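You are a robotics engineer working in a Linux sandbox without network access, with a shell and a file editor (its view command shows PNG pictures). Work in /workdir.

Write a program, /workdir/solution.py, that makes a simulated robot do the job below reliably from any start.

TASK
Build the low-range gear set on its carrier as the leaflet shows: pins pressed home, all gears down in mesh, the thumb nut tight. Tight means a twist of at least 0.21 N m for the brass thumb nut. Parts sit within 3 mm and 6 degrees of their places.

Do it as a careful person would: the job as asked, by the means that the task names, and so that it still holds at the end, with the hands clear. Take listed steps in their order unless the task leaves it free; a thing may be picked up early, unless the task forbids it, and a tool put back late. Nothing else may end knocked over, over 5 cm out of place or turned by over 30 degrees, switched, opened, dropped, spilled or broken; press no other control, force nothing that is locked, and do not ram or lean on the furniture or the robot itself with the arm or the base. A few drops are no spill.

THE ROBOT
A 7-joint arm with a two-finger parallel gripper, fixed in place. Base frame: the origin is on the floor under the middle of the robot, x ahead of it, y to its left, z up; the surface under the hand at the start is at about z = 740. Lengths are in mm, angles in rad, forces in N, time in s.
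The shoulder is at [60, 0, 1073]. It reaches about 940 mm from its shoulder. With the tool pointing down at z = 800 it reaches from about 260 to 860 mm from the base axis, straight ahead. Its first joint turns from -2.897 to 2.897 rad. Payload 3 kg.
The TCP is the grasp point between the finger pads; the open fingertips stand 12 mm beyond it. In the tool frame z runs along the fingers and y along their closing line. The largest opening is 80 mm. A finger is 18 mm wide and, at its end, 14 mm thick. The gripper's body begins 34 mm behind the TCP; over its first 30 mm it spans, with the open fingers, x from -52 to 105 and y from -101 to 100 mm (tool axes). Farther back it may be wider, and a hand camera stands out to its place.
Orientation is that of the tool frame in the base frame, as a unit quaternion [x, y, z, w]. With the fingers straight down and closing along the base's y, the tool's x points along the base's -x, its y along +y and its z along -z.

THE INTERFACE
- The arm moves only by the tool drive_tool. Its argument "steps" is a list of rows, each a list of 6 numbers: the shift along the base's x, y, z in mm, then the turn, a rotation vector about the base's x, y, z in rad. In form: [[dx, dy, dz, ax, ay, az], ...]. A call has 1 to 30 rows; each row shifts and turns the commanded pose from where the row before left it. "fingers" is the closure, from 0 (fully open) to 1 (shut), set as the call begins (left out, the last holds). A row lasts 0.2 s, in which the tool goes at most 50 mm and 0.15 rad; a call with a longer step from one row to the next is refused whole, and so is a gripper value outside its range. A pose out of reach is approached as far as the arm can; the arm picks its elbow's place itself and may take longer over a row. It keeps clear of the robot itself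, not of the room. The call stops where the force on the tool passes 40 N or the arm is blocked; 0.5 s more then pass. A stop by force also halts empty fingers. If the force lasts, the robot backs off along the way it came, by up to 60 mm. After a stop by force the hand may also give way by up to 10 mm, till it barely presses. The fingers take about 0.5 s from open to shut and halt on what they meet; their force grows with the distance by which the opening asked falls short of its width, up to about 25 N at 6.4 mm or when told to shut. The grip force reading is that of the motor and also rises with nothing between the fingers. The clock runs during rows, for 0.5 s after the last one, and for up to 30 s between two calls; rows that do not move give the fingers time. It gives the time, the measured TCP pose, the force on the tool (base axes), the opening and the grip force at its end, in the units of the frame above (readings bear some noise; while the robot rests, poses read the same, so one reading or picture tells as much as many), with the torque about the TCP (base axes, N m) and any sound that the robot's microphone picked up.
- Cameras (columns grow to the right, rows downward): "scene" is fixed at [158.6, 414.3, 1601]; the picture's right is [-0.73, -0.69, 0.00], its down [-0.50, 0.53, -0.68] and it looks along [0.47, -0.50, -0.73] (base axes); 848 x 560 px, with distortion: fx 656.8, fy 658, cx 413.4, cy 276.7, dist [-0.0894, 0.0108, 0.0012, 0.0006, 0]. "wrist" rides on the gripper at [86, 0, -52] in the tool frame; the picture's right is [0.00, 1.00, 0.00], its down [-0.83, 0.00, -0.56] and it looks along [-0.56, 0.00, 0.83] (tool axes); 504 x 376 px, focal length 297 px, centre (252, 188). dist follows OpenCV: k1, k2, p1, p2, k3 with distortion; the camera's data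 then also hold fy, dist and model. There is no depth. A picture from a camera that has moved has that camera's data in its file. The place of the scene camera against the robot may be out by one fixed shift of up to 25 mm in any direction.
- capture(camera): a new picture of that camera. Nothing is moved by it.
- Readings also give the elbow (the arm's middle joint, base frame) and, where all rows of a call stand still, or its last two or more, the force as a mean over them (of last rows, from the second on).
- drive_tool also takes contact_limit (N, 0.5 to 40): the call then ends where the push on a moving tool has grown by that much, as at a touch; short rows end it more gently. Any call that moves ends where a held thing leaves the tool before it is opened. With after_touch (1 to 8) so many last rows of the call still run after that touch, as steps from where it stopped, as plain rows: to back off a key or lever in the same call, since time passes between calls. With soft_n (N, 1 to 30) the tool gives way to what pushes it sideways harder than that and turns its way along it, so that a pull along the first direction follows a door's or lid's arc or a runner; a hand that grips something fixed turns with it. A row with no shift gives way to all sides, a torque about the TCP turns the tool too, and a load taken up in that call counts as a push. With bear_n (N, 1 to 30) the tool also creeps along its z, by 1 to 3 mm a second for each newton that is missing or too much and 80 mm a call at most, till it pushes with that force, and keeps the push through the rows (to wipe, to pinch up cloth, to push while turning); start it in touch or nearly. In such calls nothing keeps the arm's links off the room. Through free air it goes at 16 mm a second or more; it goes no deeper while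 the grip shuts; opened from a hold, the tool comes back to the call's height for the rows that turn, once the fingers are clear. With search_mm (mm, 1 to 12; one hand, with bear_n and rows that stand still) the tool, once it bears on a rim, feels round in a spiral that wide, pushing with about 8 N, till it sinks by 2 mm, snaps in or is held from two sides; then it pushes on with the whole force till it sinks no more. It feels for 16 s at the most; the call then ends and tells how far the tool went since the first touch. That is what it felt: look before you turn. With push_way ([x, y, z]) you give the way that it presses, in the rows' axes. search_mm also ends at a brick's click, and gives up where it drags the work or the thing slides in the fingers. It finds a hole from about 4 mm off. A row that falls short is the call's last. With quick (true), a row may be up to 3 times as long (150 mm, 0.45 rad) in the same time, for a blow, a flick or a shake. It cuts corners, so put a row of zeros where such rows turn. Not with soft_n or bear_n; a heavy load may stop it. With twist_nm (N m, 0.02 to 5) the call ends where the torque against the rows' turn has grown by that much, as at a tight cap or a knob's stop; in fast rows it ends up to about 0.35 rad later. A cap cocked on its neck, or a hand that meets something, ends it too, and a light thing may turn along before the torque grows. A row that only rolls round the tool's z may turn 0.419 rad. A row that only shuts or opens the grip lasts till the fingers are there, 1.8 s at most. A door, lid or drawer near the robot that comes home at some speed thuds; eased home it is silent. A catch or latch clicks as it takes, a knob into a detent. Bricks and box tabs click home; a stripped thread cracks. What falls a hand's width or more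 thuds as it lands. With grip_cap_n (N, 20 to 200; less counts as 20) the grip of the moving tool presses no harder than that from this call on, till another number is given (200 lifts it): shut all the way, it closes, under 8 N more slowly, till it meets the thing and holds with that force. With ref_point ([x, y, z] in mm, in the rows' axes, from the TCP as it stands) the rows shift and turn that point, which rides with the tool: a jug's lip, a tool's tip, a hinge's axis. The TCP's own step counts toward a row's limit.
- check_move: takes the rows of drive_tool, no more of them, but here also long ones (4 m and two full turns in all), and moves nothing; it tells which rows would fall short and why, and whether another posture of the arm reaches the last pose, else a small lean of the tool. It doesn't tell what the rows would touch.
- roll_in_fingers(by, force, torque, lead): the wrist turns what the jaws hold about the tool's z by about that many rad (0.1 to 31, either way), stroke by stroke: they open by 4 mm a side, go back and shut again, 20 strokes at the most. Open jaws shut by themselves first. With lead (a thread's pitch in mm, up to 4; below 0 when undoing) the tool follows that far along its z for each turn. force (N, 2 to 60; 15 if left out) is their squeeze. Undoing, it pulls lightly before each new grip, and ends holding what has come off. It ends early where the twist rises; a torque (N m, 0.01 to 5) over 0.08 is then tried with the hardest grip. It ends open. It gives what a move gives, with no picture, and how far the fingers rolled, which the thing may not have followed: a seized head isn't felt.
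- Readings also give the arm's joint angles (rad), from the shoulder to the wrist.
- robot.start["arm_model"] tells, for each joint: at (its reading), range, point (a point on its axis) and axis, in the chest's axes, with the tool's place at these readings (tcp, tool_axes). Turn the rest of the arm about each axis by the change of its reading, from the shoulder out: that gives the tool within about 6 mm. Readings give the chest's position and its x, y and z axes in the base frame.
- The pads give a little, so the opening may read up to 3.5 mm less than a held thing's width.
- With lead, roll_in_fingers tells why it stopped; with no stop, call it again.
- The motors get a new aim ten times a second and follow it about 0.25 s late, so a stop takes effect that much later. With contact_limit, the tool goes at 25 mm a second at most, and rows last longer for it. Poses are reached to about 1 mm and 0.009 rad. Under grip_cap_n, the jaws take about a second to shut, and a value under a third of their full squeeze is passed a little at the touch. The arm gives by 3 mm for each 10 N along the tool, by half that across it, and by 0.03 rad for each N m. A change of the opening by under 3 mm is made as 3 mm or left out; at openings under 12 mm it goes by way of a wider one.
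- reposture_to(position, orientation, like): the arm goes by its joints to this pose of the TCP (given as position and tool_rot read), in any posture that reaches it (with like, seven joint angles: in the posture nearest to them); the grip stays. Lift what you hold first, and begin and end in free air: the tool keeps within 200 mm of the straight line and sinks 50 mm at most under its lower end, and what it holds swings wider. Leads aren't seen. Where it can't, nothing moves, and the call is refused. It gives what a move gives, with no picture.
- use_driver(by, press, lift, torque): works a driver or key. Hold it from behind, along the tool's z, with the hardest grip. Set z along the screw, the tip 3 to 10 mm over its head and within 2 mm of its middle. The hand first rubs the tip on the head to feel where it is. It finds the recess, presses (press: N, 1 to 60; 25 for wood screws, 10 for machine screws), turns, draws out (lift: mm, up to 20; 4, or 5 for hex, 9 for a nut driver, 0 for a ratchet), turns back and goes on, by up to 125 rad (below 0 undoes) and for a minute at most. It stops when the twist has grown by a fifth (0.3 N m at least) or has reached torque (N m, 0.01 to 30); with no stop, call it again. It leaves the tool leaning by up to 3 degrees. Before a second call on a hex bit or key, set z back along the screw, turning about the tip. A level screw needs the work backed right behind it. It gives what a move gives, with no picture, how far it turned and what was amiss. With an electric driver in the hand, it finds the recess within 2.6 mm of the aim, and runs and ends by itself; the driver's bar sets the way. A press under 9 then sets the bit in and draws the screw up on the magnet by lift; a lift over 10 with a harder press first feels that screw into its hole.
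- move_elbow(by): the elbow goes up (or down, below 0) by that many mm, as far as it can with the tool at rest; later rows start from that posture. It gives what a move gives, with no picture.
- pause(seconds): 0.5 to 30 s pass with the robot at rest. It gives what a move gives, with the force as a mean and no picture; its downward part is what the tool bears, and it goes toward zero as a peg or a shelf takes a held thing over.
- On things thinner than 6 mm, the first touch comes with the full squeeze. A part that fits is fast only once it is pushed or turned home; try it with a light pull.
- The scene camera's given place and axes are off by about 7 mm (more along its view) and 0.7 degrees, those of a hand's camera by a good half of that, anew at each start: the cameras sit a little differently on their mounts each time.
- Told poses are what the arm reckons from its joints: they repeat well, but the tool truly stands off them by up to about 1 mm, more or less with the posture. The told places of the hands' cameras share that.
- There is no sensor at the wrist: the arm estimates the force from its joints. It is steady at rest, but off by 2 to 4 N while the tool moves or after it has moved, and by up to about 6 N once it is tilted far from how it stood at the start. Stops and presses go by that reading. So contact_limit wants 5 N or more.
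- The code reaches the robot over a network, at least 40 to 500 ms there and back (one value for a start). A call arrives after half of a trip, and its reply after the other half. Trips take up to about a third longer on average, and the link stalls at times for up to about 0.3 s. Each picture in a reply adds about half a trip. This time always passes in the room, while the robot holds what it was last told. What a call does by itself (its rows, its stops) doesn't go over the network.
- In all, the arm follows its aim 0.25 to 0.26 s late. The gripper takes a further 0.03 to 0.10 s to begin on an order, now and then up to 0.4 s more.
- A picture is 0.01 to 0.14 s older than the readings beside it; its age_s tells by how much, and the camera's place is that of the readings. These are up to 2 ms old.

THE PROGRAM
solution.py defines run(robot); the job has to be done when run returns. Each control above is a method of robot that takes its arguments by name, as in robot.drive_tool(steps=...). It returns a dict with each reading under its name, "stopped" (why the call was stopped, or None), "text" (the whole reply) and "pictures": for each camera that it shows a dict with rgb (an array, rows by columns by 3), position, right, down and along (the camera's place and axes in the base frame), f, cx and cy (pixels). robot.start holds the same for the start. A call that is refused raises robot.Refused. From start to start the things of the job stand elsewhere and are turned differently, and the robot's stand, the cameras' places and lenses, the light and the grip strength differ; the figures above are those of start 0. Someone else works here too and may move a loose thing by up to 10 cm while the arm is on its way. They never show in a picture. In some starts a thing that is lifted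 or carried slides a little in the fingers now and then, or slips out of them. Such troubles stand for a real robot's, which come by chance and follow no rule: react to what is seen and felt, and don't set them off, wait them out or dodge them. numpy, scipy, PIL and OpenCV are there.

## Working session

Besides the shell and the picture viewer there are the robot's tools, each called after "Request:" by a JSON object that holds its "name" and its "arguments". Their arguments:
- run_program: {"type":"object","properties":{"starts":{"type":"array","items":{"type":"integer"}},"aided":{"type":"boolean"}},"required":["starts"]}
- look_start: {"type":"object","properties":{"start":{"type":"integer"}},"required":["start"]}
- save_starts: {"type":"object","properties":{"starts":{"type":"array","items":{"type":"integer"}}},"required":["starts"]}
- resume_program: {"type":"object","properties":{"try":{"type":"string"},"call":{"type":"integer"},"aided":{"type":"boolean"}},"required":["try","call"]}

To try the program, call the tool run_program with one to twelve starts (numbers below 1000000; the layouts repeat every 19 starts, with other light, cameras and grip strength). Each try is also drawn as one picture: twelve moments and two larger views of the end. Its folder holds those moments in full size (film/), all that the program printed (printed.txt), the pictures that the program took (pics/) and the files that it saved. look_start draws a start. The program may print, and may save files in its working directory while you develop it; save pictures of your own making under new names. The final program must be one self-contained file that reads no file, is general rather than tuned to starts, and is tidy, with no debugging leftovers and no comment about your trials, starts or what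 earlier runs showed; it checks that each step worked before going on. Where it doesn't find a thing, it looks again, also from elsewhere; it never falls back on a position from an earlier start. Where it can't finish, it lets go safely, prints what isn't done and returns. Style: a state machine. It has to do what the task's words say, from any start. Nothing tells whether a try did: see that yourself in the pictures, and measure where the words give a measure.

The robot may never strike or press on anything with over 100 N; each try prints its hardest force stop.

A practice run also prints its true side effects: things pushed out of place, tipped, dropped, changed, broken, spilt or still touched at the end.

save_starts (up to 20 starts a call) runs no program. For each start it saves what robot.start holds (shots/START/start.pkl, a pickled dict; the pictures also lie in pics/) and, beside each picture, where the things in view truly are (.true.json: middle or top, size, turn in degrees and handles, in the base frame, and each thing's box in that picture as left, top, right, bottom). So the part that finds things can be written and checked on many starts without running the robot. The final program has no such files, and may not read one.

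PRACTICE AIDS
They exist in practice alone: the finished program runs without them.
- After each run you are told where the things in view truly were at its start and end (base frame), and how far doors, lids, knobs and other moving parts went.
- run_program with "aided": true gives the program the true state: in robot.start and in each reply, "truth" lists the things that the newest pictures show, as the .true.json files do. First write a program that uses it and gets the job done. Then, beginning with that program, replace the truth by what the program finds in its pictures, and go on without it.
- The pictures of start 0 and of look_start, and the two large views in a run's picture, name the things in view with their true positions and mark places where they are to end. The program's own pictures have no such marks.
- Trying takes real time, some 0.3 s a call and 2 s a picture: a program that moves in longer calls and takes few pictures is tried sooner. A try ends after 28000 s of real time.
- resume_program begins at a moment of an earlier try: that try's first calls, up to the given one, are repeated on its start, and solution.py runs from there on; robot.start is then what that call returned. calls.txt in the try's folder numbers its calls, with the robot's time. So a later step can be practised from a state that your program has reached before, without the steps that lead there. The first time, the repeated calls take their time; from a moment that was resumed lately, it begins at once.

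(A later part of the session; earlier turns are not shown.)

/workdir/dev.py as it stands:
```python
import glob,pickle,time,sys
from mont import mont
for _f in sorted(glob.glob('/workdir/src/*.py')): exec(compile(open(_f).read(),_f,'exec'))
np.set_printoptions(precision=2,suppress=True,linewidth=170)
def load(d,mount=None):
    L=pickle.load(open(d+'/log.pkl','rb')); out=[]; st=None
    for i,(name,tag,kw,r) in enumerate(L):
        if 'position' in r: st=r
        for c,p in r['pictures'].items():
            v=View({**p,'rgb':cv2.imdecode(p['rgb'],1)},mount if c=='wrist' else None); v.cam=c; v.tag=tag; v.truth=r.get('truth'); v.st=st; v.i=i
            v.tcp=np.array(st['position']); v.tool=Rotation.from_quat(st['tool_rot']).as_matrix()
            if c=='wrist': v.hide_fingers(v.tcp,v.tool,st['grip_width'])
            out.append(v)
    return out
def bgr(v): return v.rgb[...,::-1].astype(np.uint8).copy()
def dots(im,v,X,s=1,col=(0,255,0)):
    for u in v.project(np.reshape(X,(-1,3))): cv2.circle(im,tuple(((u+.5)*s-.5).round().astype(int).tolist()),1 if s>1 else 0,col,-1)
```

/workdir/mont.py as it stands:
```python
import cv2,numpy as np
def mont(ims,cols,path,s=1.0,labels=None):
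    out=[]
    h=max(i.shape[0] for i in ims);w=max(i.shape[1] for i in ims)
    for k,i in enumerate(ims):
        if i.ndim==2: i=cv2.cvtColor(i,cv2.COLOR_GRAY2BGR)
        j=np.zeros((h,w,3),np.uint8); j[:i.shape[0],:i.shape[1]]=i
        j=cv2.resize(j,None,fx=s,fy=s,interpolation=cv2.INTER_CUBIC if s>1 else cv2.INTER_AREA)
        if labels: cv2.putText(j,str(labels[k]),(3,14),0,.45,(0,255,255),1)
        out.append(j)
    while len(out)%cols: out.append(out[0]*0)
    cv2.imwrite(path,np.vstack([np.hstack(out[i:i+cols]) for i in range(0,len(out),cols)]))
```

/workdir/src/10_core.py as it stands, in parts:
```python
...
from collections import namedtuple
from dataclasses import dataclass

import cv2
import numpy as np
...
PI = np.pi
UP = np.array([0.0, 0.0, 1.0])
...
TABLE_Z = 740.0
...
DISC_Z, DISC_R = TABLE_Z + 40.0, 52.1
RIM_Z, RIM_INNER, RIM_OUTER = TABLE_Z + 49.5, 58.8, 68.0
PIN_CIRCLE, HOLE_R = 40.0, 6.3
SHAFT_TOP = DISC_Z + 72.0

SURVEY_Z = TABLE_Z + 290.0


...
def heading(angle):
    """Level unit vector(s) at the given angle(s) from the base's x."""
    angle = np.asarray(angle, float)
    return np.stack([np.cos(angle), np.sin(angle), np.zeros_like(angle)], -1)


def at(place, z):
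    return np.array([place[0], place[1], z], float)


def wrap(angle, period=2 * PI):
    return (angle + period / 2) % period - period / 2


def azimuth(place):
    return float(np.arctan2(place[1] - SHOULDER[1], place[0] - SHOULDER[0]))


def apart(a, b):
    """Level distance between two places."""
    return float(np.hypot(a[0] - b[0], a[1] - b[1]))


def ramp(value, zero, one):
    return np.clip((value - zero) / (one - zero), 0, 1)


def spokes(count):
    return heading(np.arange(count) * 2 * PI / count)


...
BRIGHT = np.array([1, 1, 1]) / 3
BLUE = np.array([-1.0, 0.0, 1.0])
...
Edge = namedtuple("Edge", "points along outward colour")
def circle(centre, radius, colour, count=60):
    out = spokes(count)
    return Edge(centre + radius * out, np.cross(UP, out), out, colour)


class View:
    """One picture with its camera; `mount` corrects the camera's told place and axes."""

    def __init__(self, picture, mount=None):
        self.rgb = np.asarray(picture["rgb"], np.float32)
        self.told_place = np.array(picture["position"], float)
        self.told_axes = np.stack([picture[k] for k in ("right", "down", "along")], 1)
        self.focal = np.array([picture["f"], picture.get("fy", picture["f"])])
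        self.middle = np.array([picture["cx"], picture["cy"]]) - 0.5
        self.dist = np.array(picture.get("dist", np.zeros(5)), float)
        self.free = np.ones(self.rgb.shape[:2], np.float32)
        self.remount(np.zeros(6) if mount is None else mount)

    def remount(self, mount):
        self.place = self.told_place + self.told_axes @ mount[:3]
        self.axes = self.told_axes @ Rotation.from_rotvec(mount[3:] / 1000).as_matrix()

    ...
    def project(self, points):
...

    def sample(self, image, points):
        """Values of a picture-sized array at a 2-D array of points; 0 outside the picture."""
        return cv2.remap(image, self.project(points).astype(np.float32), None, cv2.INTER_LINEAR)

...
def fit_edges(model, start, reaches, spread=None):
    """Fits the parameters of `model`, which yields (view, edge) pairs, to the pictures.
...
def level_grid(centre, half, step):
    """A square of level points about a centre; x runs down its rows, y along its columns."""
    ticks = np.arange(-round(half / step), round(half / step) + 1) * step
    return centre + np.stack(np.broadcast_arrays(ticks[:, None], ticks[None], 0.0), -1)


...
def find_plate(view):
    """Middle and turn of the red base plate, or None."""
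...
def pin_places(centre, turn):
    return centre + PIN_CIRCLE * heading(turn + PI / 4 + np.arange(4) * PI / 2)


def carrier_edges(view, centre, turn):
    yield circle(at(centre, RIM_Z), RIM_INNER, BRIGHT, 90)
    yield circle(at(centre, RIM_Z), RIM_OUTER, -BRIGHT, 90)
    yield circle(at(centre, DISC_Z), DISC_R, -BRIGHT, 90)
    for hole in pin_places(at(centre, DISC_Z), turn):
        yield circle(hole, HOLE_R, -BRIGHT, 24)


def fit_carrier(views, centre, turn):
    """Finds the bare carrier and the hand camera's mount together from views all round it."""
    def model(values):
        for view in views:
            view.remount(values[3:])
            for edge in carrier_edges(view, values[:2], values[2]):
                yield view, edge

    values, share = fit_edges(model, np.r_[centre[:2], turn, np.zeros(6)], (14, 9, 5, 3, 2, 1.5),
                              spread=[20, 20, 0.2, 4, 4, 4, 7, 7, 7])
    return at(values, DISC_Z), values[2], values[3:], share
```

View /workdir/v/a.png

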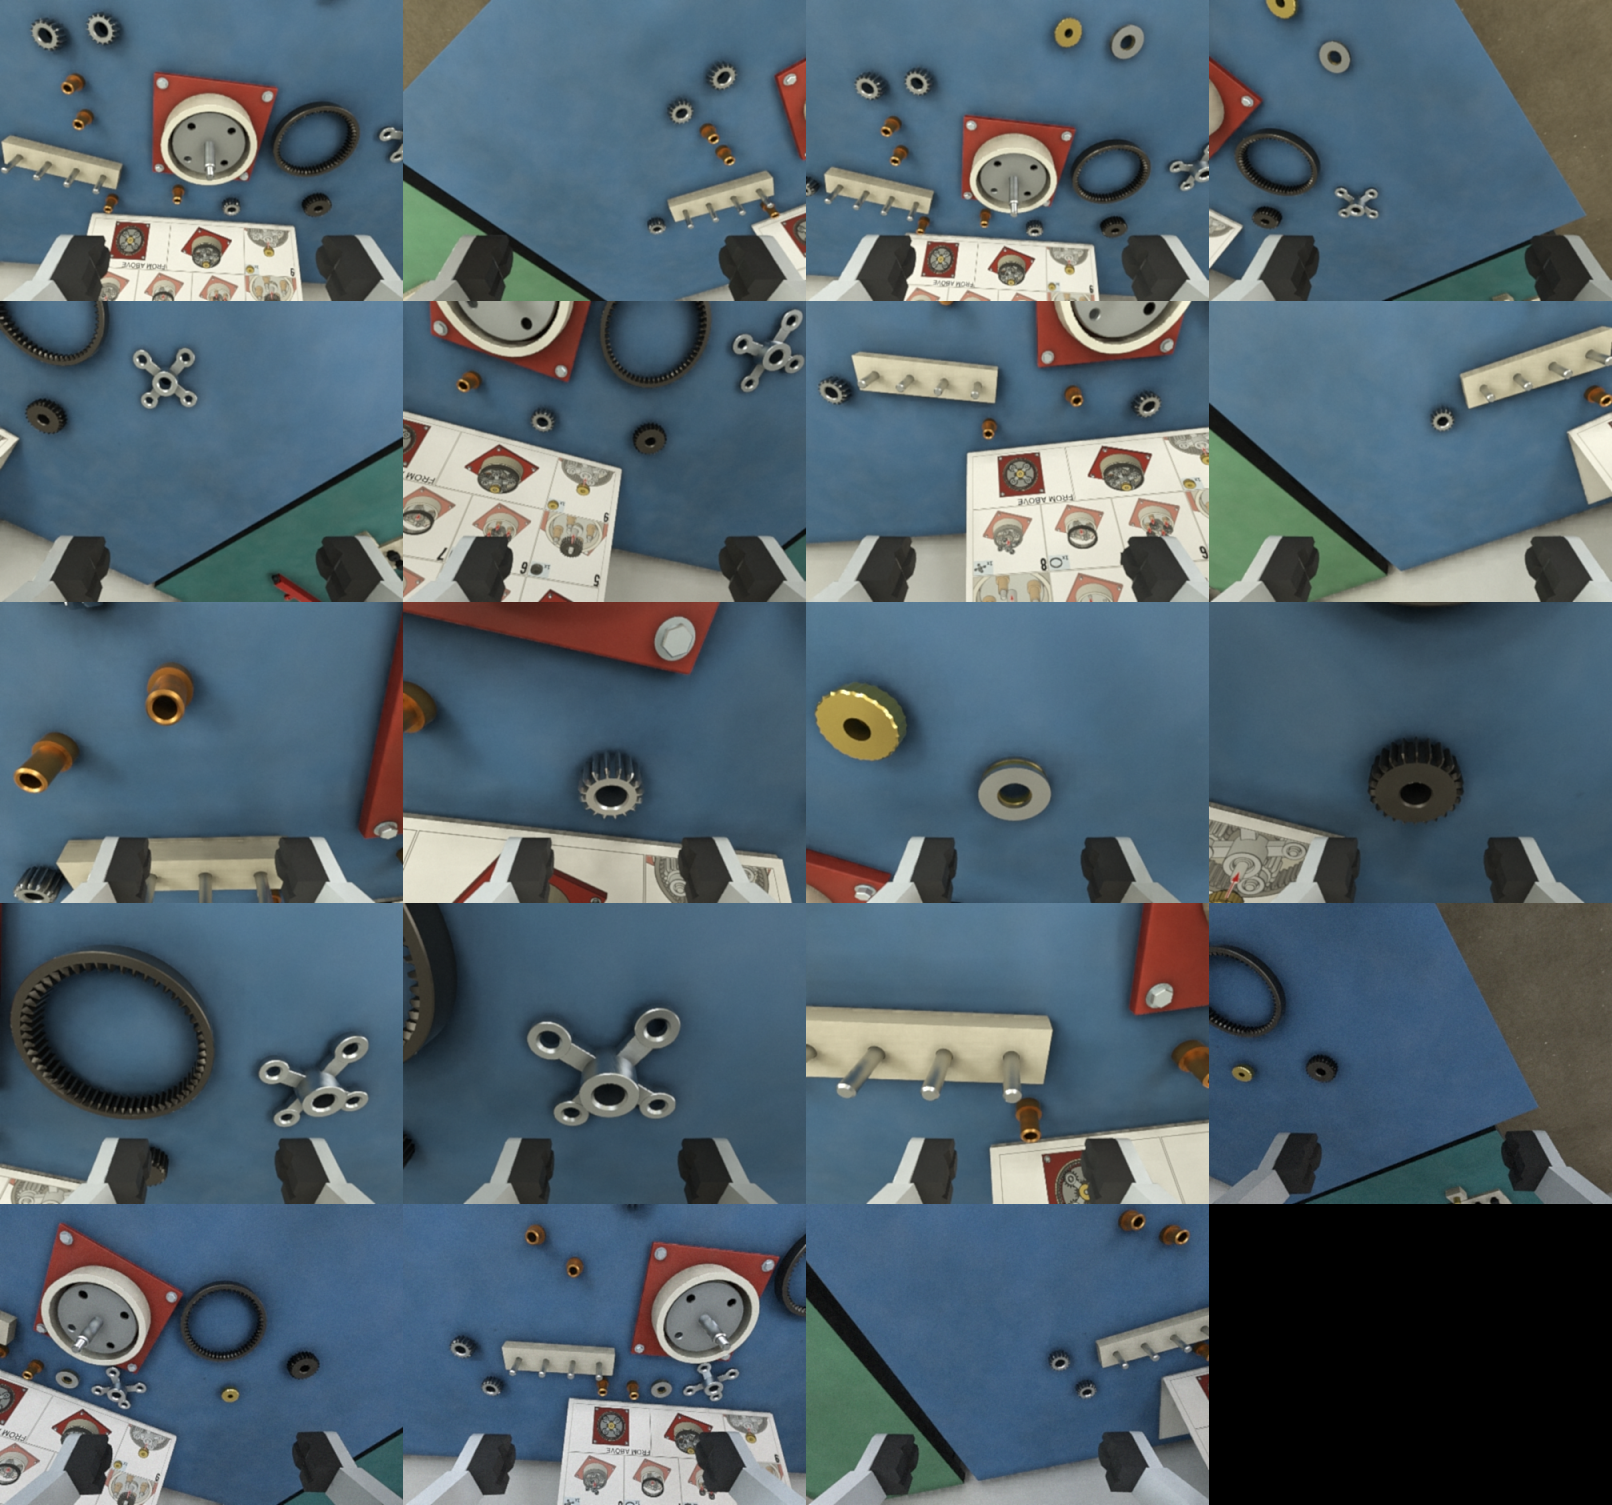

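```bash
cd /workdir; python3 - <<'E'
s=open('src/10_core.py').read()
s=s.replace('''def fit_carrier(views, centre, turn):
    """Finds the bare carrier and the hand camera's mount together from views all round it."""
''','''def fit_carrier(views, centre):
    """Finds the bare carrier and the hand camera's mount together from views all round it."""
    turns = np.arange(0, PI / 2, 0.02)
    holes = np.array([pin_places(centre, turn) for turn in turns])
    shade = sum(view.sample(cv2.GaussianBlur(view.rgb, (0, 0), 4), holes).sum((1, 2)) for view in views)
    turn = turns[shade.argmin()]

''')
open('src/10_core.py','w').write(s)
E
cat > t1.py <<'E'
from dev import *
F={'bronze bush':(5.8,7.3),'planet gear':(10,13),'thrust bearing':(11,18),'sun gear':(11,20),'ring gear':(60,64),'carrier cross':(11.5,15),'planet pin':(0,3)}
cal={};S={k:[] for k in list(F)+['table','rack','disc']}
for d in sorted(glob.glob('runs/007*')):
    V=load(d); vs=[v for v in V if v.tag in('plate','cal')]
    c,pt=find_plate(vs[0]); t=time.time(); c,turn,m,sh=fit_carrier(vs,c)
    V=[v for v in load(d,m) if v.cam=='wrist']; vs=[v for v in V if v.tag in('plate','cal')]
    rim=np.array([np.median(v.sample(v.rgb,(at(c,RIM_Z)+63.5*spokes(60))[None])[0],0) for v in vs])
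    disc=np.array([np.median(v.sample(v.rgb,(at(c,DISC_Z)+25*spokes(60))[None])[0],0) for v in vs])
    wb=np.median(disc/disc.mean(1,keepdims=True),0); cal[d]=(c,turn,m,pt,wb)
    print(d,c,round(turn,3),m,round(time.time()-t,1),np.median(rim,0),wb,np.median(rim/rim.mean(1,keepdims=True),0)/wb)
    for v in V[1:]:
        im=v.rgb/wb.astype(np.float32); b=(im[...,2]-im[...,0])/im.sum(2).clip(1)>.1; tab=np.median(im[b],0); S['table'].append(np.r_[tab,tab.sum()])
        for t in v.truth:
            if t['name'] in F:
                X=at(t['centre'],t['foot_top_z'][1])+np.linspace(*F[t['name']],3)[:,None,None]*spokes(24)
                if v.sample(v.free,X).min()>.99 and np.linalg.norm(X[0,0]-v.place)<520:
                    S[t['name']].append(np.r_[np.median(v.sample(im,X).reshape(-1,3),0),tab.sum()])
                    if 'pin' in t['name']: S['rack'].append(np.r_[np.median(v.sample(im,(at(t['centre'],760)+15*spokes(24))[None])[0],0),tab.sum()])
pickle.dump(cal,open('cal.pkl','wb'))
for k,a in S.items():
    if not a: continue
    a=np.array(a); s=a[:,:3].sum(1); q=[0,2,50,98,100]
    print(k,len(a),'blue',np.percentile((a[:,2]-a[:,0])/s,q),'red',np.percentile((a[:,0]-a[:,1])/s,q),'lum',np.percentile(s/a[:,3],q),np.percentile(s/3,q).round())
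E
python3 t1.py
```

```text
runs/007_start1 [452.19 479.8  780.  ] 0.499 [ 3.83  0.69 -0.95  3.86 -8.56 -3.57] 0.8 [223.13 221.56 207.25] [1.   1.01 0.99] [1.03 1.01 0.96]
runs/007_start10 [488.61 443.9  780.  ] 0.812 [-1.06 -3.87  0.04 -3.38 -4.58  6.14] 0.8 [217.4  211.1  191.33] [1.02 1.02 0.97] [1.03 1.01 0.95]
runs/007_start12 [610.75 119.45 780.  ] 1.275 [ 1.91  3.12 -1.65  1.28 -3.24 -6.22] 1.0 [210.64 220.59 215.35] [0.93 1.01 1.06] [1.05 1.01 0.94]
runs/007_start13 [346.15 585.76 780.  ] 0.496 [-1.02 -2.75 -1.09  0.54  6.86  7.62] 0.8 [200.96 201.25 191.24] [0.97 1.01 1.03] [1.05 1.01 0.94]
runs/007_start16 [611.26 120.41 780.  ] 0.002 [ 4.71  2.11  6.57 -5.08  5.26  4.88] 0.9 [193.94 203.93 193.79] [0.93 1.02 1.04] [1.06 1.01 0.94]
runs/007_start18 [561.11  69.41 780.  ] -0.297 [-2.38 -3.04  0.89  3.05  1.66  5.2 ] 0.9 [209.52 214.19 191.58] [0.98 1.04 0.99] [1.04 1.01 0.95]
runs/007_start3 [609.59  21.13 780.  ] 1.575 [ 0.56 -2.85 -0.28  0.71 -0.79 -8.18] 0.7 [195.82 196.66 190.02] [0.97 1.   1.03] [1.05 1.01 0.95]
runs/007_start5 [452.59 480.09 780.  ] 0.492 [-1.6  -2.39  7.36 -4.99 -0.55  4.58] 0.9 [211.06 206.2  186.31] [1.02 1.02 0.96] [1.03 1.   0.96]
runs/007_start7 [609.84 -31.66 780.  ] 1.58 [-2.93  1.26  4.7  -0.81 13.6  -5.9 ] 0.8 [220.65 212.34 183.1 ] [1.05 1.03 0.92] [1.03 1.01 0.96]
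runs/007_start9 [559.19  69.13 780.  ] -0.286 [-4.59 -1.17 13.18 -1.17  0.5  -1.78] 0.9 [224.07 221.68 193.17] [1.02 1.03 0.96] [1.04 1.01 0.95]
bronze bush 177 blue [-0.32 -0.28 -0.15  0.07  0.1 ] red [-0.08 -0.05  0.08  0.15  0.2 ] lum [0.63 0.73 1.03 1.41 1.73] [ 58.  67. 102. 147. 166.]
planet gear 138 blue [-0.03 -0.02 -0.01  0.02  0.03] red [-0.01 -0.    0.    0.01  0.02] lum [1.05 1.14 1.31 2.46 2.64] [100. 106. 132. 242. 255.]
thrust bearing 44 blue [-0.03 -0.03 -0.01  0.04  0.2 ] red [-0.1  -0.02  0.01  0.02  0.02] lum [0.96 1.15 1.38 1.74 1.85] [ 82. 101. 133. 161. 198.]
sun gear 37 blue [-0.07 -0.07 -0.06 -0.04 -0.04] red [0.01 0.02 0.02 0.04 0.04] lum [0.53 0.54 0.6  0.68 0.69] [44. 45. 56. 73. 74.]
ring gear 39 blue [-0.04 -0.04 -0.02  0.03  0.06] red [-0.03 -0.02  0.01  0.02  0.02] lum [0.53 0.53 0.6  0.76 0.87] [46. 46. 59. 78. 82.]
carrier cross 32 blue [-0.01 -0.01  0.    0.01  0.01] red [-0.01 -0.01 -0.    0.01  0.01] lum [1.24 1.3  1.48 1.66 1.79] [ 94. 105. 139. 163. 165.]
planet pin 172 blue [-0.06 -0.02 -0.01  0.04  0.04] red [-0.02 -0.02  0.    0.01  0.03] lum [1.04 1.18 1.37 1.62 1.68] [106. 113. 131. 158. 160.]
table 178 blue [0.16 0.17 0.19 0.21 0.21] red [-0.1  -0.1  -0.09 -0.08 -0.08] lum [1. 1. 1. 1. 1.] [ 75.  78.  97. 119. 121.]
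rack 172 blue [-0.06 -0.06 -0.05 -0.04 -0.04] red [0.01 0.01 0.02 0.02 0.03] lum [1.43 1.5  1.75 2.13 2.23] [138. 147. 170. 197. 203.]
```

```bash
cd /workdir; sed -i 's/yield circle(hole, HOLE_R, -BRIGHT, 24)/yield circle(hole, HOLE_R, BRIGHT, 24)/' src/10_core.py; cat > t2.py <<'E'
from dev import *
for d in sorted(glob.glob('runs/007*')):
    V=load(d); vs=[v for v in V if v.tag in('plate','cal')]
    c,pt=find_plate(vs[0]); c,turn,m,sh=fit_carrier(vs,c)
    def model(x):
        for v in vs:
            v.remount(x[3:9]); ri,ro,rd,rh,zr,zh,rp=x[9:]
            yield v,circle(at(x,zr),ri,BRIGHT,90); yield v,circle(at(x,zr),ro,-BRIGHT,90); yield v,circle(at(x,780),rd,-BRIGHT,90)
            for h in at(x,zh)+rp*heading(x[2]+PI/4+np.arange(4)*PI/2): yield v,circle(h,rh,BRIGHT,24)
    x,s2=fit_edges(model,np.r_[c[:2],turn,m,58.8,68,52.1,6,789.5,780,40],(3,2,1.5),[20,20,.2,4,4,4,7,7,7]+[3]*7)
    print(d[5:],c[:2],round(wrap(turn-pt,PI/2),3),m,round(sh,2),'|',x[3:9],x[9:],round(s2,2))
E
python3 t2.py
```

```text
007_start1 [452.19 479.81] 0.004 [ 3.72  0.72 -0.96  4.1  -8.07 -3.6 ] 0.8 | [ 3.73  0.75 -1.49  3.95 -8.12 -2.88] [ 58.79  68.24  52.45   5.91 789.52 779.89  40.13] 0.88
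007_start10 [488.63 443.92] -0.013 [-1.07 -3.86  0.04 -3.34 -4.6   6.3 ] 0.88 | [-1.05 -3.9  -0.32 -3.34 -4.69  6.26] [ 59.    68.14  52.24   6.22 789.36 779.85  40.12] 0.89
007_start12 [610.76 119.44] 0.006 [ 1.95  3.13 -1.65  1.33 -3.56 -5.71] 0.88 | [ 1.94  3.01 -1.56  0.99 -3.33 -6.49] [ 58.73  68.02  52.2    6.   789.35 779.73  40.02] 0.89
007_start13 [346.16 585.77] -0.002 [-1.02 -2.72 -1.1   0.74  6.78  8.06] 0.85 | [-1.01 -2.76 -1.26  0.58  6.74  8.32] [ 58.84  68.09  52.22   5.99 789.4  779.79  40.03] 0.88
007_start16 [611.28 120.41] -0.002 [ 4.72  2.07  6.57 -5.27  5.16  5.27] 0.86 | [ 4.68  2.05  6.18 -5.55  5.43  4.92] [ 58.9   68.15  52.3    6.1  789.49 779.9   40.11] 0.87
007_start18 [561.11  69.41] -0.003 [-2.34 -3.01  0.86  3.26  1.26  6.2 ] 0.83 | [-2.4  -3.08  0.66  3.06  1.73  5.54] [ 58.83  68.13  52.3    5.96 789.37 779.75  40.06] 0.89
007_start3 [609.61  21.16] 0.003 [ 0.55 -2.83 -0.29  0.77 -0.69 -8.52] 0.87 | [ 0.58 -2.89 -0.68  0.58 -0.8  -9.11] [ 58.94  68.17  52.31   6.12 789.4  779.79  40.14] 0.87
007_start5 [452.63 480.1 ] -0.006 [-1.6  -2.36  7.35 -4.85 -0.69  5.49] 0.89 | [-1.63 -2.39  6.95 -4.94 -0.5   4.9 ] [ 58.97  68.17  52.31   6.16 789.39 779.87  40.12] 0.88
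007_start7 [609.86 -31.66] 0.006 [-2.88  1.3   4.7  -0.54 13.04 -4.15] 0.79 | [-3.05  1.31  3.93 -0.93 14.04 -4.78] [ 58.92  68.37  52.49   5.96 789.44 779.86  40.21] 0.86
007_start9 [559.2   69.12] 0.005 [-4.63 -1.11 13.18 -0.81  0.56 -0.91] 0.83 | [-4.66 -1.11 12.68 -0.97  0.53 -0.54] [ 58.92  68.25  52.38   6.01 789.43 779.81  40.12] 0.87
```

```bash
cd /workdir; python3 - <<'E'
s=open('src/10_core.py').read()
s=s.replace("PIN_CIRCLE, HOLE_R = 40.0, 6.3","PIN_CIRCLE, HOLE_R = 40.0, 6.0")
s=s.replace("from dataclasses import dataclass\n","from dataclasses import dataclass\nfrom functools import cached_property\n")
s=s.replace('''SURVEY_Z = TABLE_Z + 290.0
''','''# The pin rack and the leaflet on its stand (half depth and half width).
RACK_Z, RACK_HALF = TABLE_Z + 20.0, (88.0, 22.0)
RACK_FLOOR, RACK_SLOTS = TABLE_Z + 4.0, (-66.0, -22.0, 22.0, 66.0)
LEAFLET_Z, LEAFLET_HALF = TABLE_Z + 268.0, (95.0, 213.0)

# Heights of the TCP.
SURVEY_Z = TABLE_Z + 290.0
CARRY_Z = SHAFT_TOP + 55.0


@dataclass(frozen=True)
class Kind:
    name: str
    count: int
    finish: str     # its colour class in pictures
    body: tuple     # stacked cylinders, as (radius, from, to) over its foot
    face: tuple     # inner and outer radius of its top face
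    width: float    # the jaws' opening on it
    grip: float     # height of the TCP over its foot
    entry: float    # height of its foot where it first meets the carrier
    seat: float     # height of its foot when home

    @property
    def radius(self):
        return self.body[0][0]

    @property
    def height(self):
        return self.body[-1][2]


PIN = Kind("pin", 4, "steel", ((5, 0, 53),), (0, 4), 9.3, 42, DISC_Z, DISC_Z - 10)
BUSH = Kind("bush", 4, "bronze", ((11, 0, 10), (8, 10, 32)), (5.4, 7.8), 15.4, 25, DISC_Z + 43, DISC_Z)
BEARING = Kind("thrust bearing", 1, "steel", ((19, 0, 10),), (9.2, 19.1), 37.3, 13.5, SHAFT_TOP, DISC_Z)
SUN = Kind("sun gear", 1, "black", ((26, 0, 20),), (9.3, 21.6), 51.5, 16, SHAFT_TOP, DISC_Z + 10)
PLANET = Kind("planet gear", 4, "steel", ((18, 0, 20),), (9.0, 13.5), 35.2, 15.5, DISC_Z + 43, DISC_Z + 10)
RING = Kind("ring gear", 1, "black", ((65, 0, 20),), (59.0, 64.8), 11.0, 17, DISC_Z + 43, DISC_Z + 10)
CROSS = Kind("carrier cross", 1, "steel", ((16, 0, 24),), (10.0, 15.8), 31.6, 20, SHAFT_TOP, DISC_Z + 32)
NUT = Kind("thumb nut", 1, "brass", ((16, 0, 17),), (5.3, 15.8), 31.5, 14, SHAFT_TOP, DISC_Z + 56)
BUILD_ORDER = (PIN, BUSH, BEARING, SUN, PLANET, RING, CROSS, NUT)

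RING_WALL = 59.5                    # radius at which the jaws pinch the ring
EYE_HEIGHT, EYE_FACE = 8.0, (6.8, 11.5)   # the cross's four eyes
''')
s=s.replace('''    """One picture with its camera; `mount` corrects the camera's told place and axes."""

    def __init__(self, picture, mount=None):
        self.rgb = np.asarray(picture["rgb"], np.float32)
''','''    """One picture with its camera; `mount` corrects the told place and axes, `cast` the colours."""

    def __init__(self, picture, mount=None, cast=1.0):
        self.rgb = (np.asarray(picture["rgb"]) / cast).astype(np.float32)
''')
s=s.replace('''    def sample(self, image, points):''','''    def lift(self, pixel, z):
        """The point at height z that is seen at a pixel."""
        ray = self.axes @ np.append((pixel - self.middle) / self.focal, 1.0)
        return self.place + ray * (z - self.place[2]) / ray[2]

    @cached_property
    def classes(self):
        """How much each pixel looks like the table mat and like each finish, from 0 to 1."""
        r, g, b = cv2.split(cv2.GaussianBlur(self.rgb, (0, 0), 0.6))
        total = r + g + b + 6
        blue, red = (b - r) / total, (r - g) / total
        light = total / np.median(total[blue > 0.12] if (blue > 0.12).any() else total)
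        grey = ramp(blue, 0.13, 0.06) * ramp(blue, -0.15, -0.09)
        warmth = red / np.maximum(-blue, 0.05)
        return {"mat": ramp(blue, 0.09, 0.14) * ramp((b - g) / total, 0.03, 0.06) * ramp(light, 0.25, 0.4),
                "steel": grey * ramp(light, 0.65, 0.95),
                "black": grey * ramp(light, 0.22, 0.38) * (1 - 0.6 * ramp(light, 0.9, 1.25)),
                "brass": ramp(blue, -0.04, -0.13) * ramp(warmth, 0.48, 0.34) * ramp(light, 0.45, 0.7),
                "bronze": ramp(red, 0.0, 0.07) * ramp(warmth, 0.25, 0.4) * ramp(warmth, 0.95, 0.8),
                "wood": ramp(blue, 0.05, -0.02) * ramp(blue, -0.13, -0.09) * ramp(light, 0.9, 1.25)}

    def sample(self, image, points):''')
open('src/10_core.py','w').write(s)
E
cat > src/20_see.py <<'E'

# ---------------------------------------------------------------- the bench and what stands on it

@dataclass
class Block:
    """An upright obstacle: a rectangle, widened by `radius`; a wedge rises along its x."""
    centre: np.ndarray
    top: float
    half: tuple = (0.0, 0.0)
    turn: float = 0.0
    radius: float = 0.0
    wedge: bool = False

    def local(self, points):
        return (points - self.centre) @ heading([self.turn, self.turn + PI / 2]).T

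    def beside(self, points):
        """Level distance from its outline, below 0 inside."""
        over = np.abs(self.local(points)) - self.half
        return np.linalg.norm(np.maximum(over, 0), axis=-1) + np.minimum(over.max(-1), 0) - self.radius

    def distance(self, points):
        above = points[..., 2] - self.top
        if self.wedge:
            slope = np.arctan2(self.top - TABLE_Z, 2 * self.half[0])
            above = above * np.cos(slope) + (self.half[0] - self.local(points)[..., 0]) * np.sin(slope)
        return np.maximum(self.beside(points), above)


def mosaic(views, name, grid):
    """A colour class on a level grid: its mean and its peak over the views that show each point."""
    seen = np.array([view.sample(view.free, grid) > 0.99 for view in views])
    values = np.array([view.sample(view.classes[name], grid) for view in views]) * seen
    return (values.sum(0) / np.maximum(seen.sum(0), 1)).astype(np.float32), values.max(0)


def match_rectangle(image, grid, half, turns):
    """The rectangle that is high inside and low around: its middle, turn and contrast."""
    step = grid[0, 1, 1] - grid[0, 0, 1]
    patch = level_grid(np.zeros(3), np.hypot(*half) + 20, step)
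    best = (None, 0.0, -np.inf)
    for turn in turns:
        gap = Block(np.zeros(3), 0, half, turn).beside(patch)
        inside, around = (gap < 0) & (gap > -22), (gap > 0) & (gap < 16)
        score = cv2.filter2D(image, -1, (inside / inside.sum() - around / around.sum()).astype(np.float32))
        if score.max() > best[2]:
            best = (grid.reshape(-1, 3)[score.argmax()], turn, score.max())
    return best


def find_table(views, centre, forward):
    """The outline of the mat, and the leaflet's stand on it (or None)."""
    grid = level_grid(at(centre, TABLE_Z), 900, 5.0)
    mat = mosaic(views, "mat", grid)[1]
    _, labels = cv2.connectedComponents(cv2.morphologyEx(
        (mat > 0.6).astype(np.uint8), cv2.MORPH_OPEN, np.ones((5, 5), np.uint8)))
    axes = heading([forward, forward + PI / 2])
    spans = grid[labels == np.bincount(labels.ravel())[1:].argmax() + 1] @ axes.T
    low, high = np.percentile(spans, [0.05, 99.95], axis=0)
    table = Block(at((low + high) / 2 @ axes, TABLE_Z), TABLE_Z, tuple((high - low) / 2), forward)
    covered = np.where(table.beside(grid) < 0, 1 - mat, 0.4).astype(np.float32)
    middle, turn, contrast = match_rectangle(covered, grid, LEAFLET_HALF, forward + np.arange(-0.5, 0.5, 0.02))
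    return table, Block(middle, LEAFLET_Z, LEAFLET_HALF, turn, wedge=True) if contrast > 0.35 else None


def find_rack(views, table):
    grid = level_grid(at(table.centre, RACK_Z), max(table.half) + 50, 3.0)
    wood = mosaic(views, "wood", grid)[0] * (table.beside(grid) < 0)
    middle, turn, contrast = match_rectangle(wood, grid, RACK_HALF, np.arange(0, PI, 0.05))
    return fit_rack(views, Block(middle, RACK_Z, RACK_HALF, turn)) if contrast > 0.45 else None


def fit_rack(views, rack):
    """Fits the rack's outline: the foot of sides that face the camera, the top of the others."""
    def model(values):
        for view in views:
            for k in range(4):
                out, along = heading(values[2] + k * PI / 2 + np.array([0, PI / 2]))
                middle = at(values, RACK_Z) + RACK_HALF[k % 2] * out
                if (view.place - rack.centre) @ heading(rack.turn + k * PI / 2) > RACK_HALF[k % 2]:
                    middle[2] = TABLE_Z
                points = middle + np.linspace(-0.9, 0.9, 30)[:, None] * RACK_HALF[1 - k % 2] * along
                yield view, Edge(points, along, out, BLUE)

    values, _ = fit_edges(model, np.r_[rack.centre[:2], rack.turn], (6, 3, 2), spread=[5, 5, 0.05])
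    return Block(at(values, RACK_Z), RACK_Z, RACK_HALF, values[2])


# ---------------------------------------------------------------- finding parts

@dataclass(eq=False)
class Part:
    kind: Kind
    foot: np.ndarray    # the middle of its lower face
    turn: float = 0.0
    score: float = 1.0


def peaks(score, least, gap):
    """Indices of the separate peaks of a score map."""
    tops = (score >= cv2.dilate(score, np.ones((gap, gap), np.uint8))) & (score > least)
    return [tuple(index) for index in np.argwhere(tops)]


def face_scores(view, finish, face, grid):
    """How well a level ring-shaped face fits at each point of a grid."""
    step = grid[0, 1, 1] - grid[0, 0, 1]
    inner, outer = face
    radius = np.linalg.norm(level_grid(np.zeros(3), outer + 8, step), axis=-1)
    on = (radius > inner + 0.5) & (radius < outer - 0.5)
    rim = on & (radius > outer - 4)
    around = (radius > outer + 1.5) & (radius < outer + 7)
    bore = radius < 0.72 * inner
    kernel = 0.5 * on / on.sum() + 0.5 * rim / rim.sum() - 0.8 * around / around.sum() - 0.6 * bore / bore.sum()
    seen = view.sample(view.free, grid)
    image = view.sample(view.classes[finish], grid) * seen + 0.5 * (1 - seen)
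    return cv2.filter2D(image, -1, kernel.astype(np.float32))


def find_by_face(view, kind, centre, half):
    """Upright parts of a kind within `half` of a centre, by their top faces."""
    grid = level_grid(at(centre, TABLE_Z + kind.height), half + 75, 1.25)
    score = face_scores(view, kind.finish, kind.face, grid)
    parts = [Part(kind, at(grid[index], TABLE_Z), 0.0, score[index]) for index in peaks(score, 0.3, 15)]
    if kind is CROSS:
        turns = np.arange(0, PI / 2, 0.015)
        for part in parts:
            near = level_grid(part.foot + EYE_HEIGHT * UP, 70, 1.0)
            eyes = np.array([pin_places(part.foot, turn) for turn in turns]) - near[0, 0]
            fits = map_coordinates(face_scores(view, "steel", EYE_FACE, near), eyes.T[:2], order=1).mean(0)
            part.turn, part.score = turns[fits.argmax()], 0.25 * part.score + 0.75 * fits.max()
    return parts


def outline(view, kind, foot, axis):
    """The convex pixel outlines of a part's cylinders."""
    across = np.linalg.svd(axis[None])[2][1:]
    ring = spokes(24)[:, :2] @ across
    return [cv2.convexHull(view.project(np.vstack([foot + low * axis + radius * ring,
                                                   foot + high * axis + radius * ring])).astype(np.float32))[:, 0]
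            for radius, low, high in kind.body]


def match_outline(view, image, kind, foot, axis, slack):
    """Shifts a part by up to `slack` till its outline best covers a class: its foot and the contrast."""
    hulls = outline(view, kind, foot, axis)
    scale = view.focal[0] / np.linalg.norm(foot - view.place)
    band, play = int(max(2, 3 * scale)), int(slack * scale) + 1
    corner = np.floor(np.vstack(hulls).min(0)).astype(int) - band - 1
    size = np.ceil(np.vstack(hulls).max(0)).astype(int) + band + 2 - corner
    inside = np.zeros(size[::-1], np.uint8)
    for hull in hulls:
        cv2.fillConvexPoly(inside, np.round((hull - corner) * 16).astype(np.int32), 1, shift=4)
    around = cv2.dilate(inside, cv2.getStructuringElement(cv2.MORPH_ELLIPSE, (2 * band + 1,) * 2)) - inside
    kernel = (inside / inside.sum() - around / around.sum()).astype(np.float32)
    window = cv2.warpAffine(image, np.c_[np.eye(2), play - corner], tuple((size + 2 * play).tolist()))
    _, contrast, _, where = cv2.minMaxLoc(cv2.matchTemplate(window, kernel, cv2.TM_CCORR))
    middle = foot + kind.height / 2 * axis
    return foot + view.lift(view.project(middle) + np.array(where) - play, middle[2]) - middle, contrast


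def find_by_outline(view, kind, centre, half):
    image = view.classes[kind.finish] * view.free
    grid = level_grid(at(centre, TABLE_Z + kind.height / 2), half + 20, 2.0)
    parts = []
    for index in peaks(cv2.GaussianBlur(view.sample(image, grid), (0, 0), 3), 0.35, 9):
        foot, contrast = match_outline(view, image, kind, at(grid[index], TABLE_Z), UP, 14)
        parts.append(Part(kind, foot, 0.0, contrast))
    return parts


def find_parts(view, kind, centre, half):
    finder = find_by_outline if kind is BUSH else find_by_face
    return finder(view, kind, centre, half)

E
python3 - <<'E'
s=open('/workdir/dev.py').read()
s=s.replace("def load(d,mount=None):","def load(d,mount=None,cast=1.):").replace("mount if c=='wrist' else None)","mount if c=='wrist' else None,cast if c=='wrist' else 1.)")
open('/workdir/dev.py','w').write(s)
E
python3 t1.py >/dev/null; cat > t3.py <<'E'
from dev import *
cal=pickle.load(open('cal.pkl','rb'))
NM={'bronze bush':BUSH,'planet gear':PLANET,'thrust bearing':BEARING,'sun gear':SUN,'ring gear':RING,'carrier cross':CROSS}
best={k.name:[] for k in BUILD_ORDER}; false={k.name:[] for k in BUILD_ORDER}; ims=[]
for d,(c,turn,m,pt,wb) in cal.items():
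    V=load(d,m,wb); T=V[0].truth; vs=[v for v in V if v.tag in('survey',)]
    fw=azimuth(c)+wrap(pt-azimuth(c),PI/2); t=time.time()
    table,leaf=find_table(vs,c,fw); rack=find_rack(vs,table)
    pins=np.array([t['centre'] for t in T if 'pin' in t['name']])
    print(d[5:],table.centre,np.array(table.half),leaf.centre,round(np.degrees(leaf.turn)),rack.centre-pins.mean(0),round(time.time()-t,1),end=' ')
    v=vs[4]; im=bgr(v); a,b=heading([leaf.turn,leaf.turn+PI/2]); s=np.linspace(0,1,40)[:,None]
    for sg in (-1,1): dots(im,v,at(leaf.centre,740)+sg*213*b+(s*190-95)*a+s*268*UP)
    dots(im,v,at(leaf.centre,740)+(2*s-1)*213*b-95*a); ims.append(im)
    t=time.time()
    for k in BUILD_ORDER[1:]:
        P=[(p,v) for v in vs for p in find_parts(v,k,v.lift(v.middle,740),330) if table.beside(p.foot)<0 and leaf.distance(p.foot+np.linspace(0,1,40)[:,None]*(v.place-p.foot)).min()>0 and np.linalg.norm(p.foot-v.place)<560 and Block(c,0,(86,86),pt).beside(p.foot)>0]
        G=[t['centre'] for t in T if NM.get(t['name']) is k] or [max(P,key=lambda p:p[0].score)[0].foot]
        for g in G: best[k.name].append(max([(round(float(p.score),2),round(apart(p.foot,g),1)) for p,v in P if apart(p.foot,g)<6]+[(0,0)]))
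        false[k.name]+=[(round(float(p.score),2),min(T,key=lambda t:apart(t['centre'],p.foot))['name'][-5:],round(min(apart(t['centre'],p.foot) for t in T))) for p,v in P if min(apart(p.foot,g) for g in G)>=6]
    print(round(time.time()-t,1))
for k in best: print(k,sorted(best[k])[:4],max([b[1] for b in best[k]]+[0]),sorted(false[k])[::-1][:6])
mont(ims[:6],3,'v/a.png')
E
python3 t3.py
```

```text
007_start1 [471.   498.74 740.  ] [396.68 651.53] [667.22 699.82 740.  ] 46 [ -2.18   1.38 -10.  ] 1.2 2.2
007_start10 [508.68 463.73 740.  ] [401.75 651.48] [713.61 658.91 740.  ] 44 [356.93  92.23 -10.  ] 1.3 2.4
007_start12 [638.28 119.44 740.  ] [397.5 650. ] [915.78 124.44 740.  ] 1 [  0.75  -2.11 -10.  ] 1.2 2.2
007_start13 [364.56 604.52 740.  ] [396.77 651.6 ] [541.17 815.78 740.  ] 45 [ -2.9    0.74 -10.  ] 1.2 2.3
007_start16 [638.78 120.4  740.  ] [397.5 650. ] [901.28 100.4  740.  ] 0 [  1.63   2.77 -10.  ] 1.2 2.3
007_start18 [591.13  66.92 740.  ] [395.  652.5] [871.13  69.42 740.  ] 1 [  0.76  -4.29 -10.  ] 1.4 2.2
007_start3 [639.6   21.15 740.  ] [395. 650.] [924.6   21.15 740.  ] 0 [  0.17   3.22 -10.  ] 1.2 2.2
007_start5 [472.14 500.14 740.  ] [398.02 651.02] [612.6 730.1 740. ] 44 [ -2.03   0.47 -10.  ] 1.3 2.2
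007_start7 [639.88 -31.67 740.  ] [395. 650.] [914.88   3.33 740.  ] -2 [ -0.43   1.51 -10.  ] 1.2 2.0
007_start9 [589.22  69.12 740.  ] [395. 650.] [864.22  74.12 740.  ] 1 [ -0.73   1.59 -10.  ] 1.1 2.0
pin [] 0 []
bush [(0.71, 0.6), (0.71, 2.2), (0.76, 1.0), (0.76, 1.6)] 5.0 [(0.25, ' bush', 14), (0.24, ' gear', 12), (0.22, ' gear', 11), (0.2, ' gear', 14), (0.19, ' gear', 13), (0.17, ' gear', 9)]
thrust bearing [(0.94, 0.7), (0.95, 2.0), (0.95, 2.4), (0.97, 0.8)] 2.9 [(0.62, 'cross', 11), (0.62, ' gear', 9), (0.61, ' gear', 11), (0.59, 'cross', 14), (0.59, 'cross', 13), (0.59, 'cross', 12)]
sun gear [(0.71, 2.6), (0.85, 1.0), (0.85, 2.5), (0.86, 1.2)] 2.6 [(0.39, 'cross', 145), (0.37, 'aring', 167), (0.37, ' gear', 134), (0.36, 'cross', 152), (0.36, 'aring', 17), (0.36, 'aring', 11)]
planet gear [(0.74, 2.3), (0.75, 2.6), (0.77, 2.0), (0.79, 2.7)] 4.5 [(0.54, 'cross', 3), (0.53, 'cross', 3), (0.51, 'cross', 5), (0.5, 'cross', 1), (0.48, 'cross', 2), (0.48, 'cross', 1)]
ring gear [(0.9, 2.2), (0.91, 0.5), (0.91, 5.3), (0.92, 1.1)] 5.3 []
carrier cross [(0.57, 3.1), (0.57, 4.9), (0.67, 4.0), (0.68, 1.7)] 4.9 [(0.22, ' gear', 7), (0.22, ' gear', 7), (0.21, 'aring', 20), (0.21, ' gear', 6), (0.2, ' gear', 8), (0.2, ' gear', 8)]
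thumb nut [(0.76, 0.0), (0.76, 0.0), (0.77, 0.0), (0.78, 0.0)] 2.4 []
```

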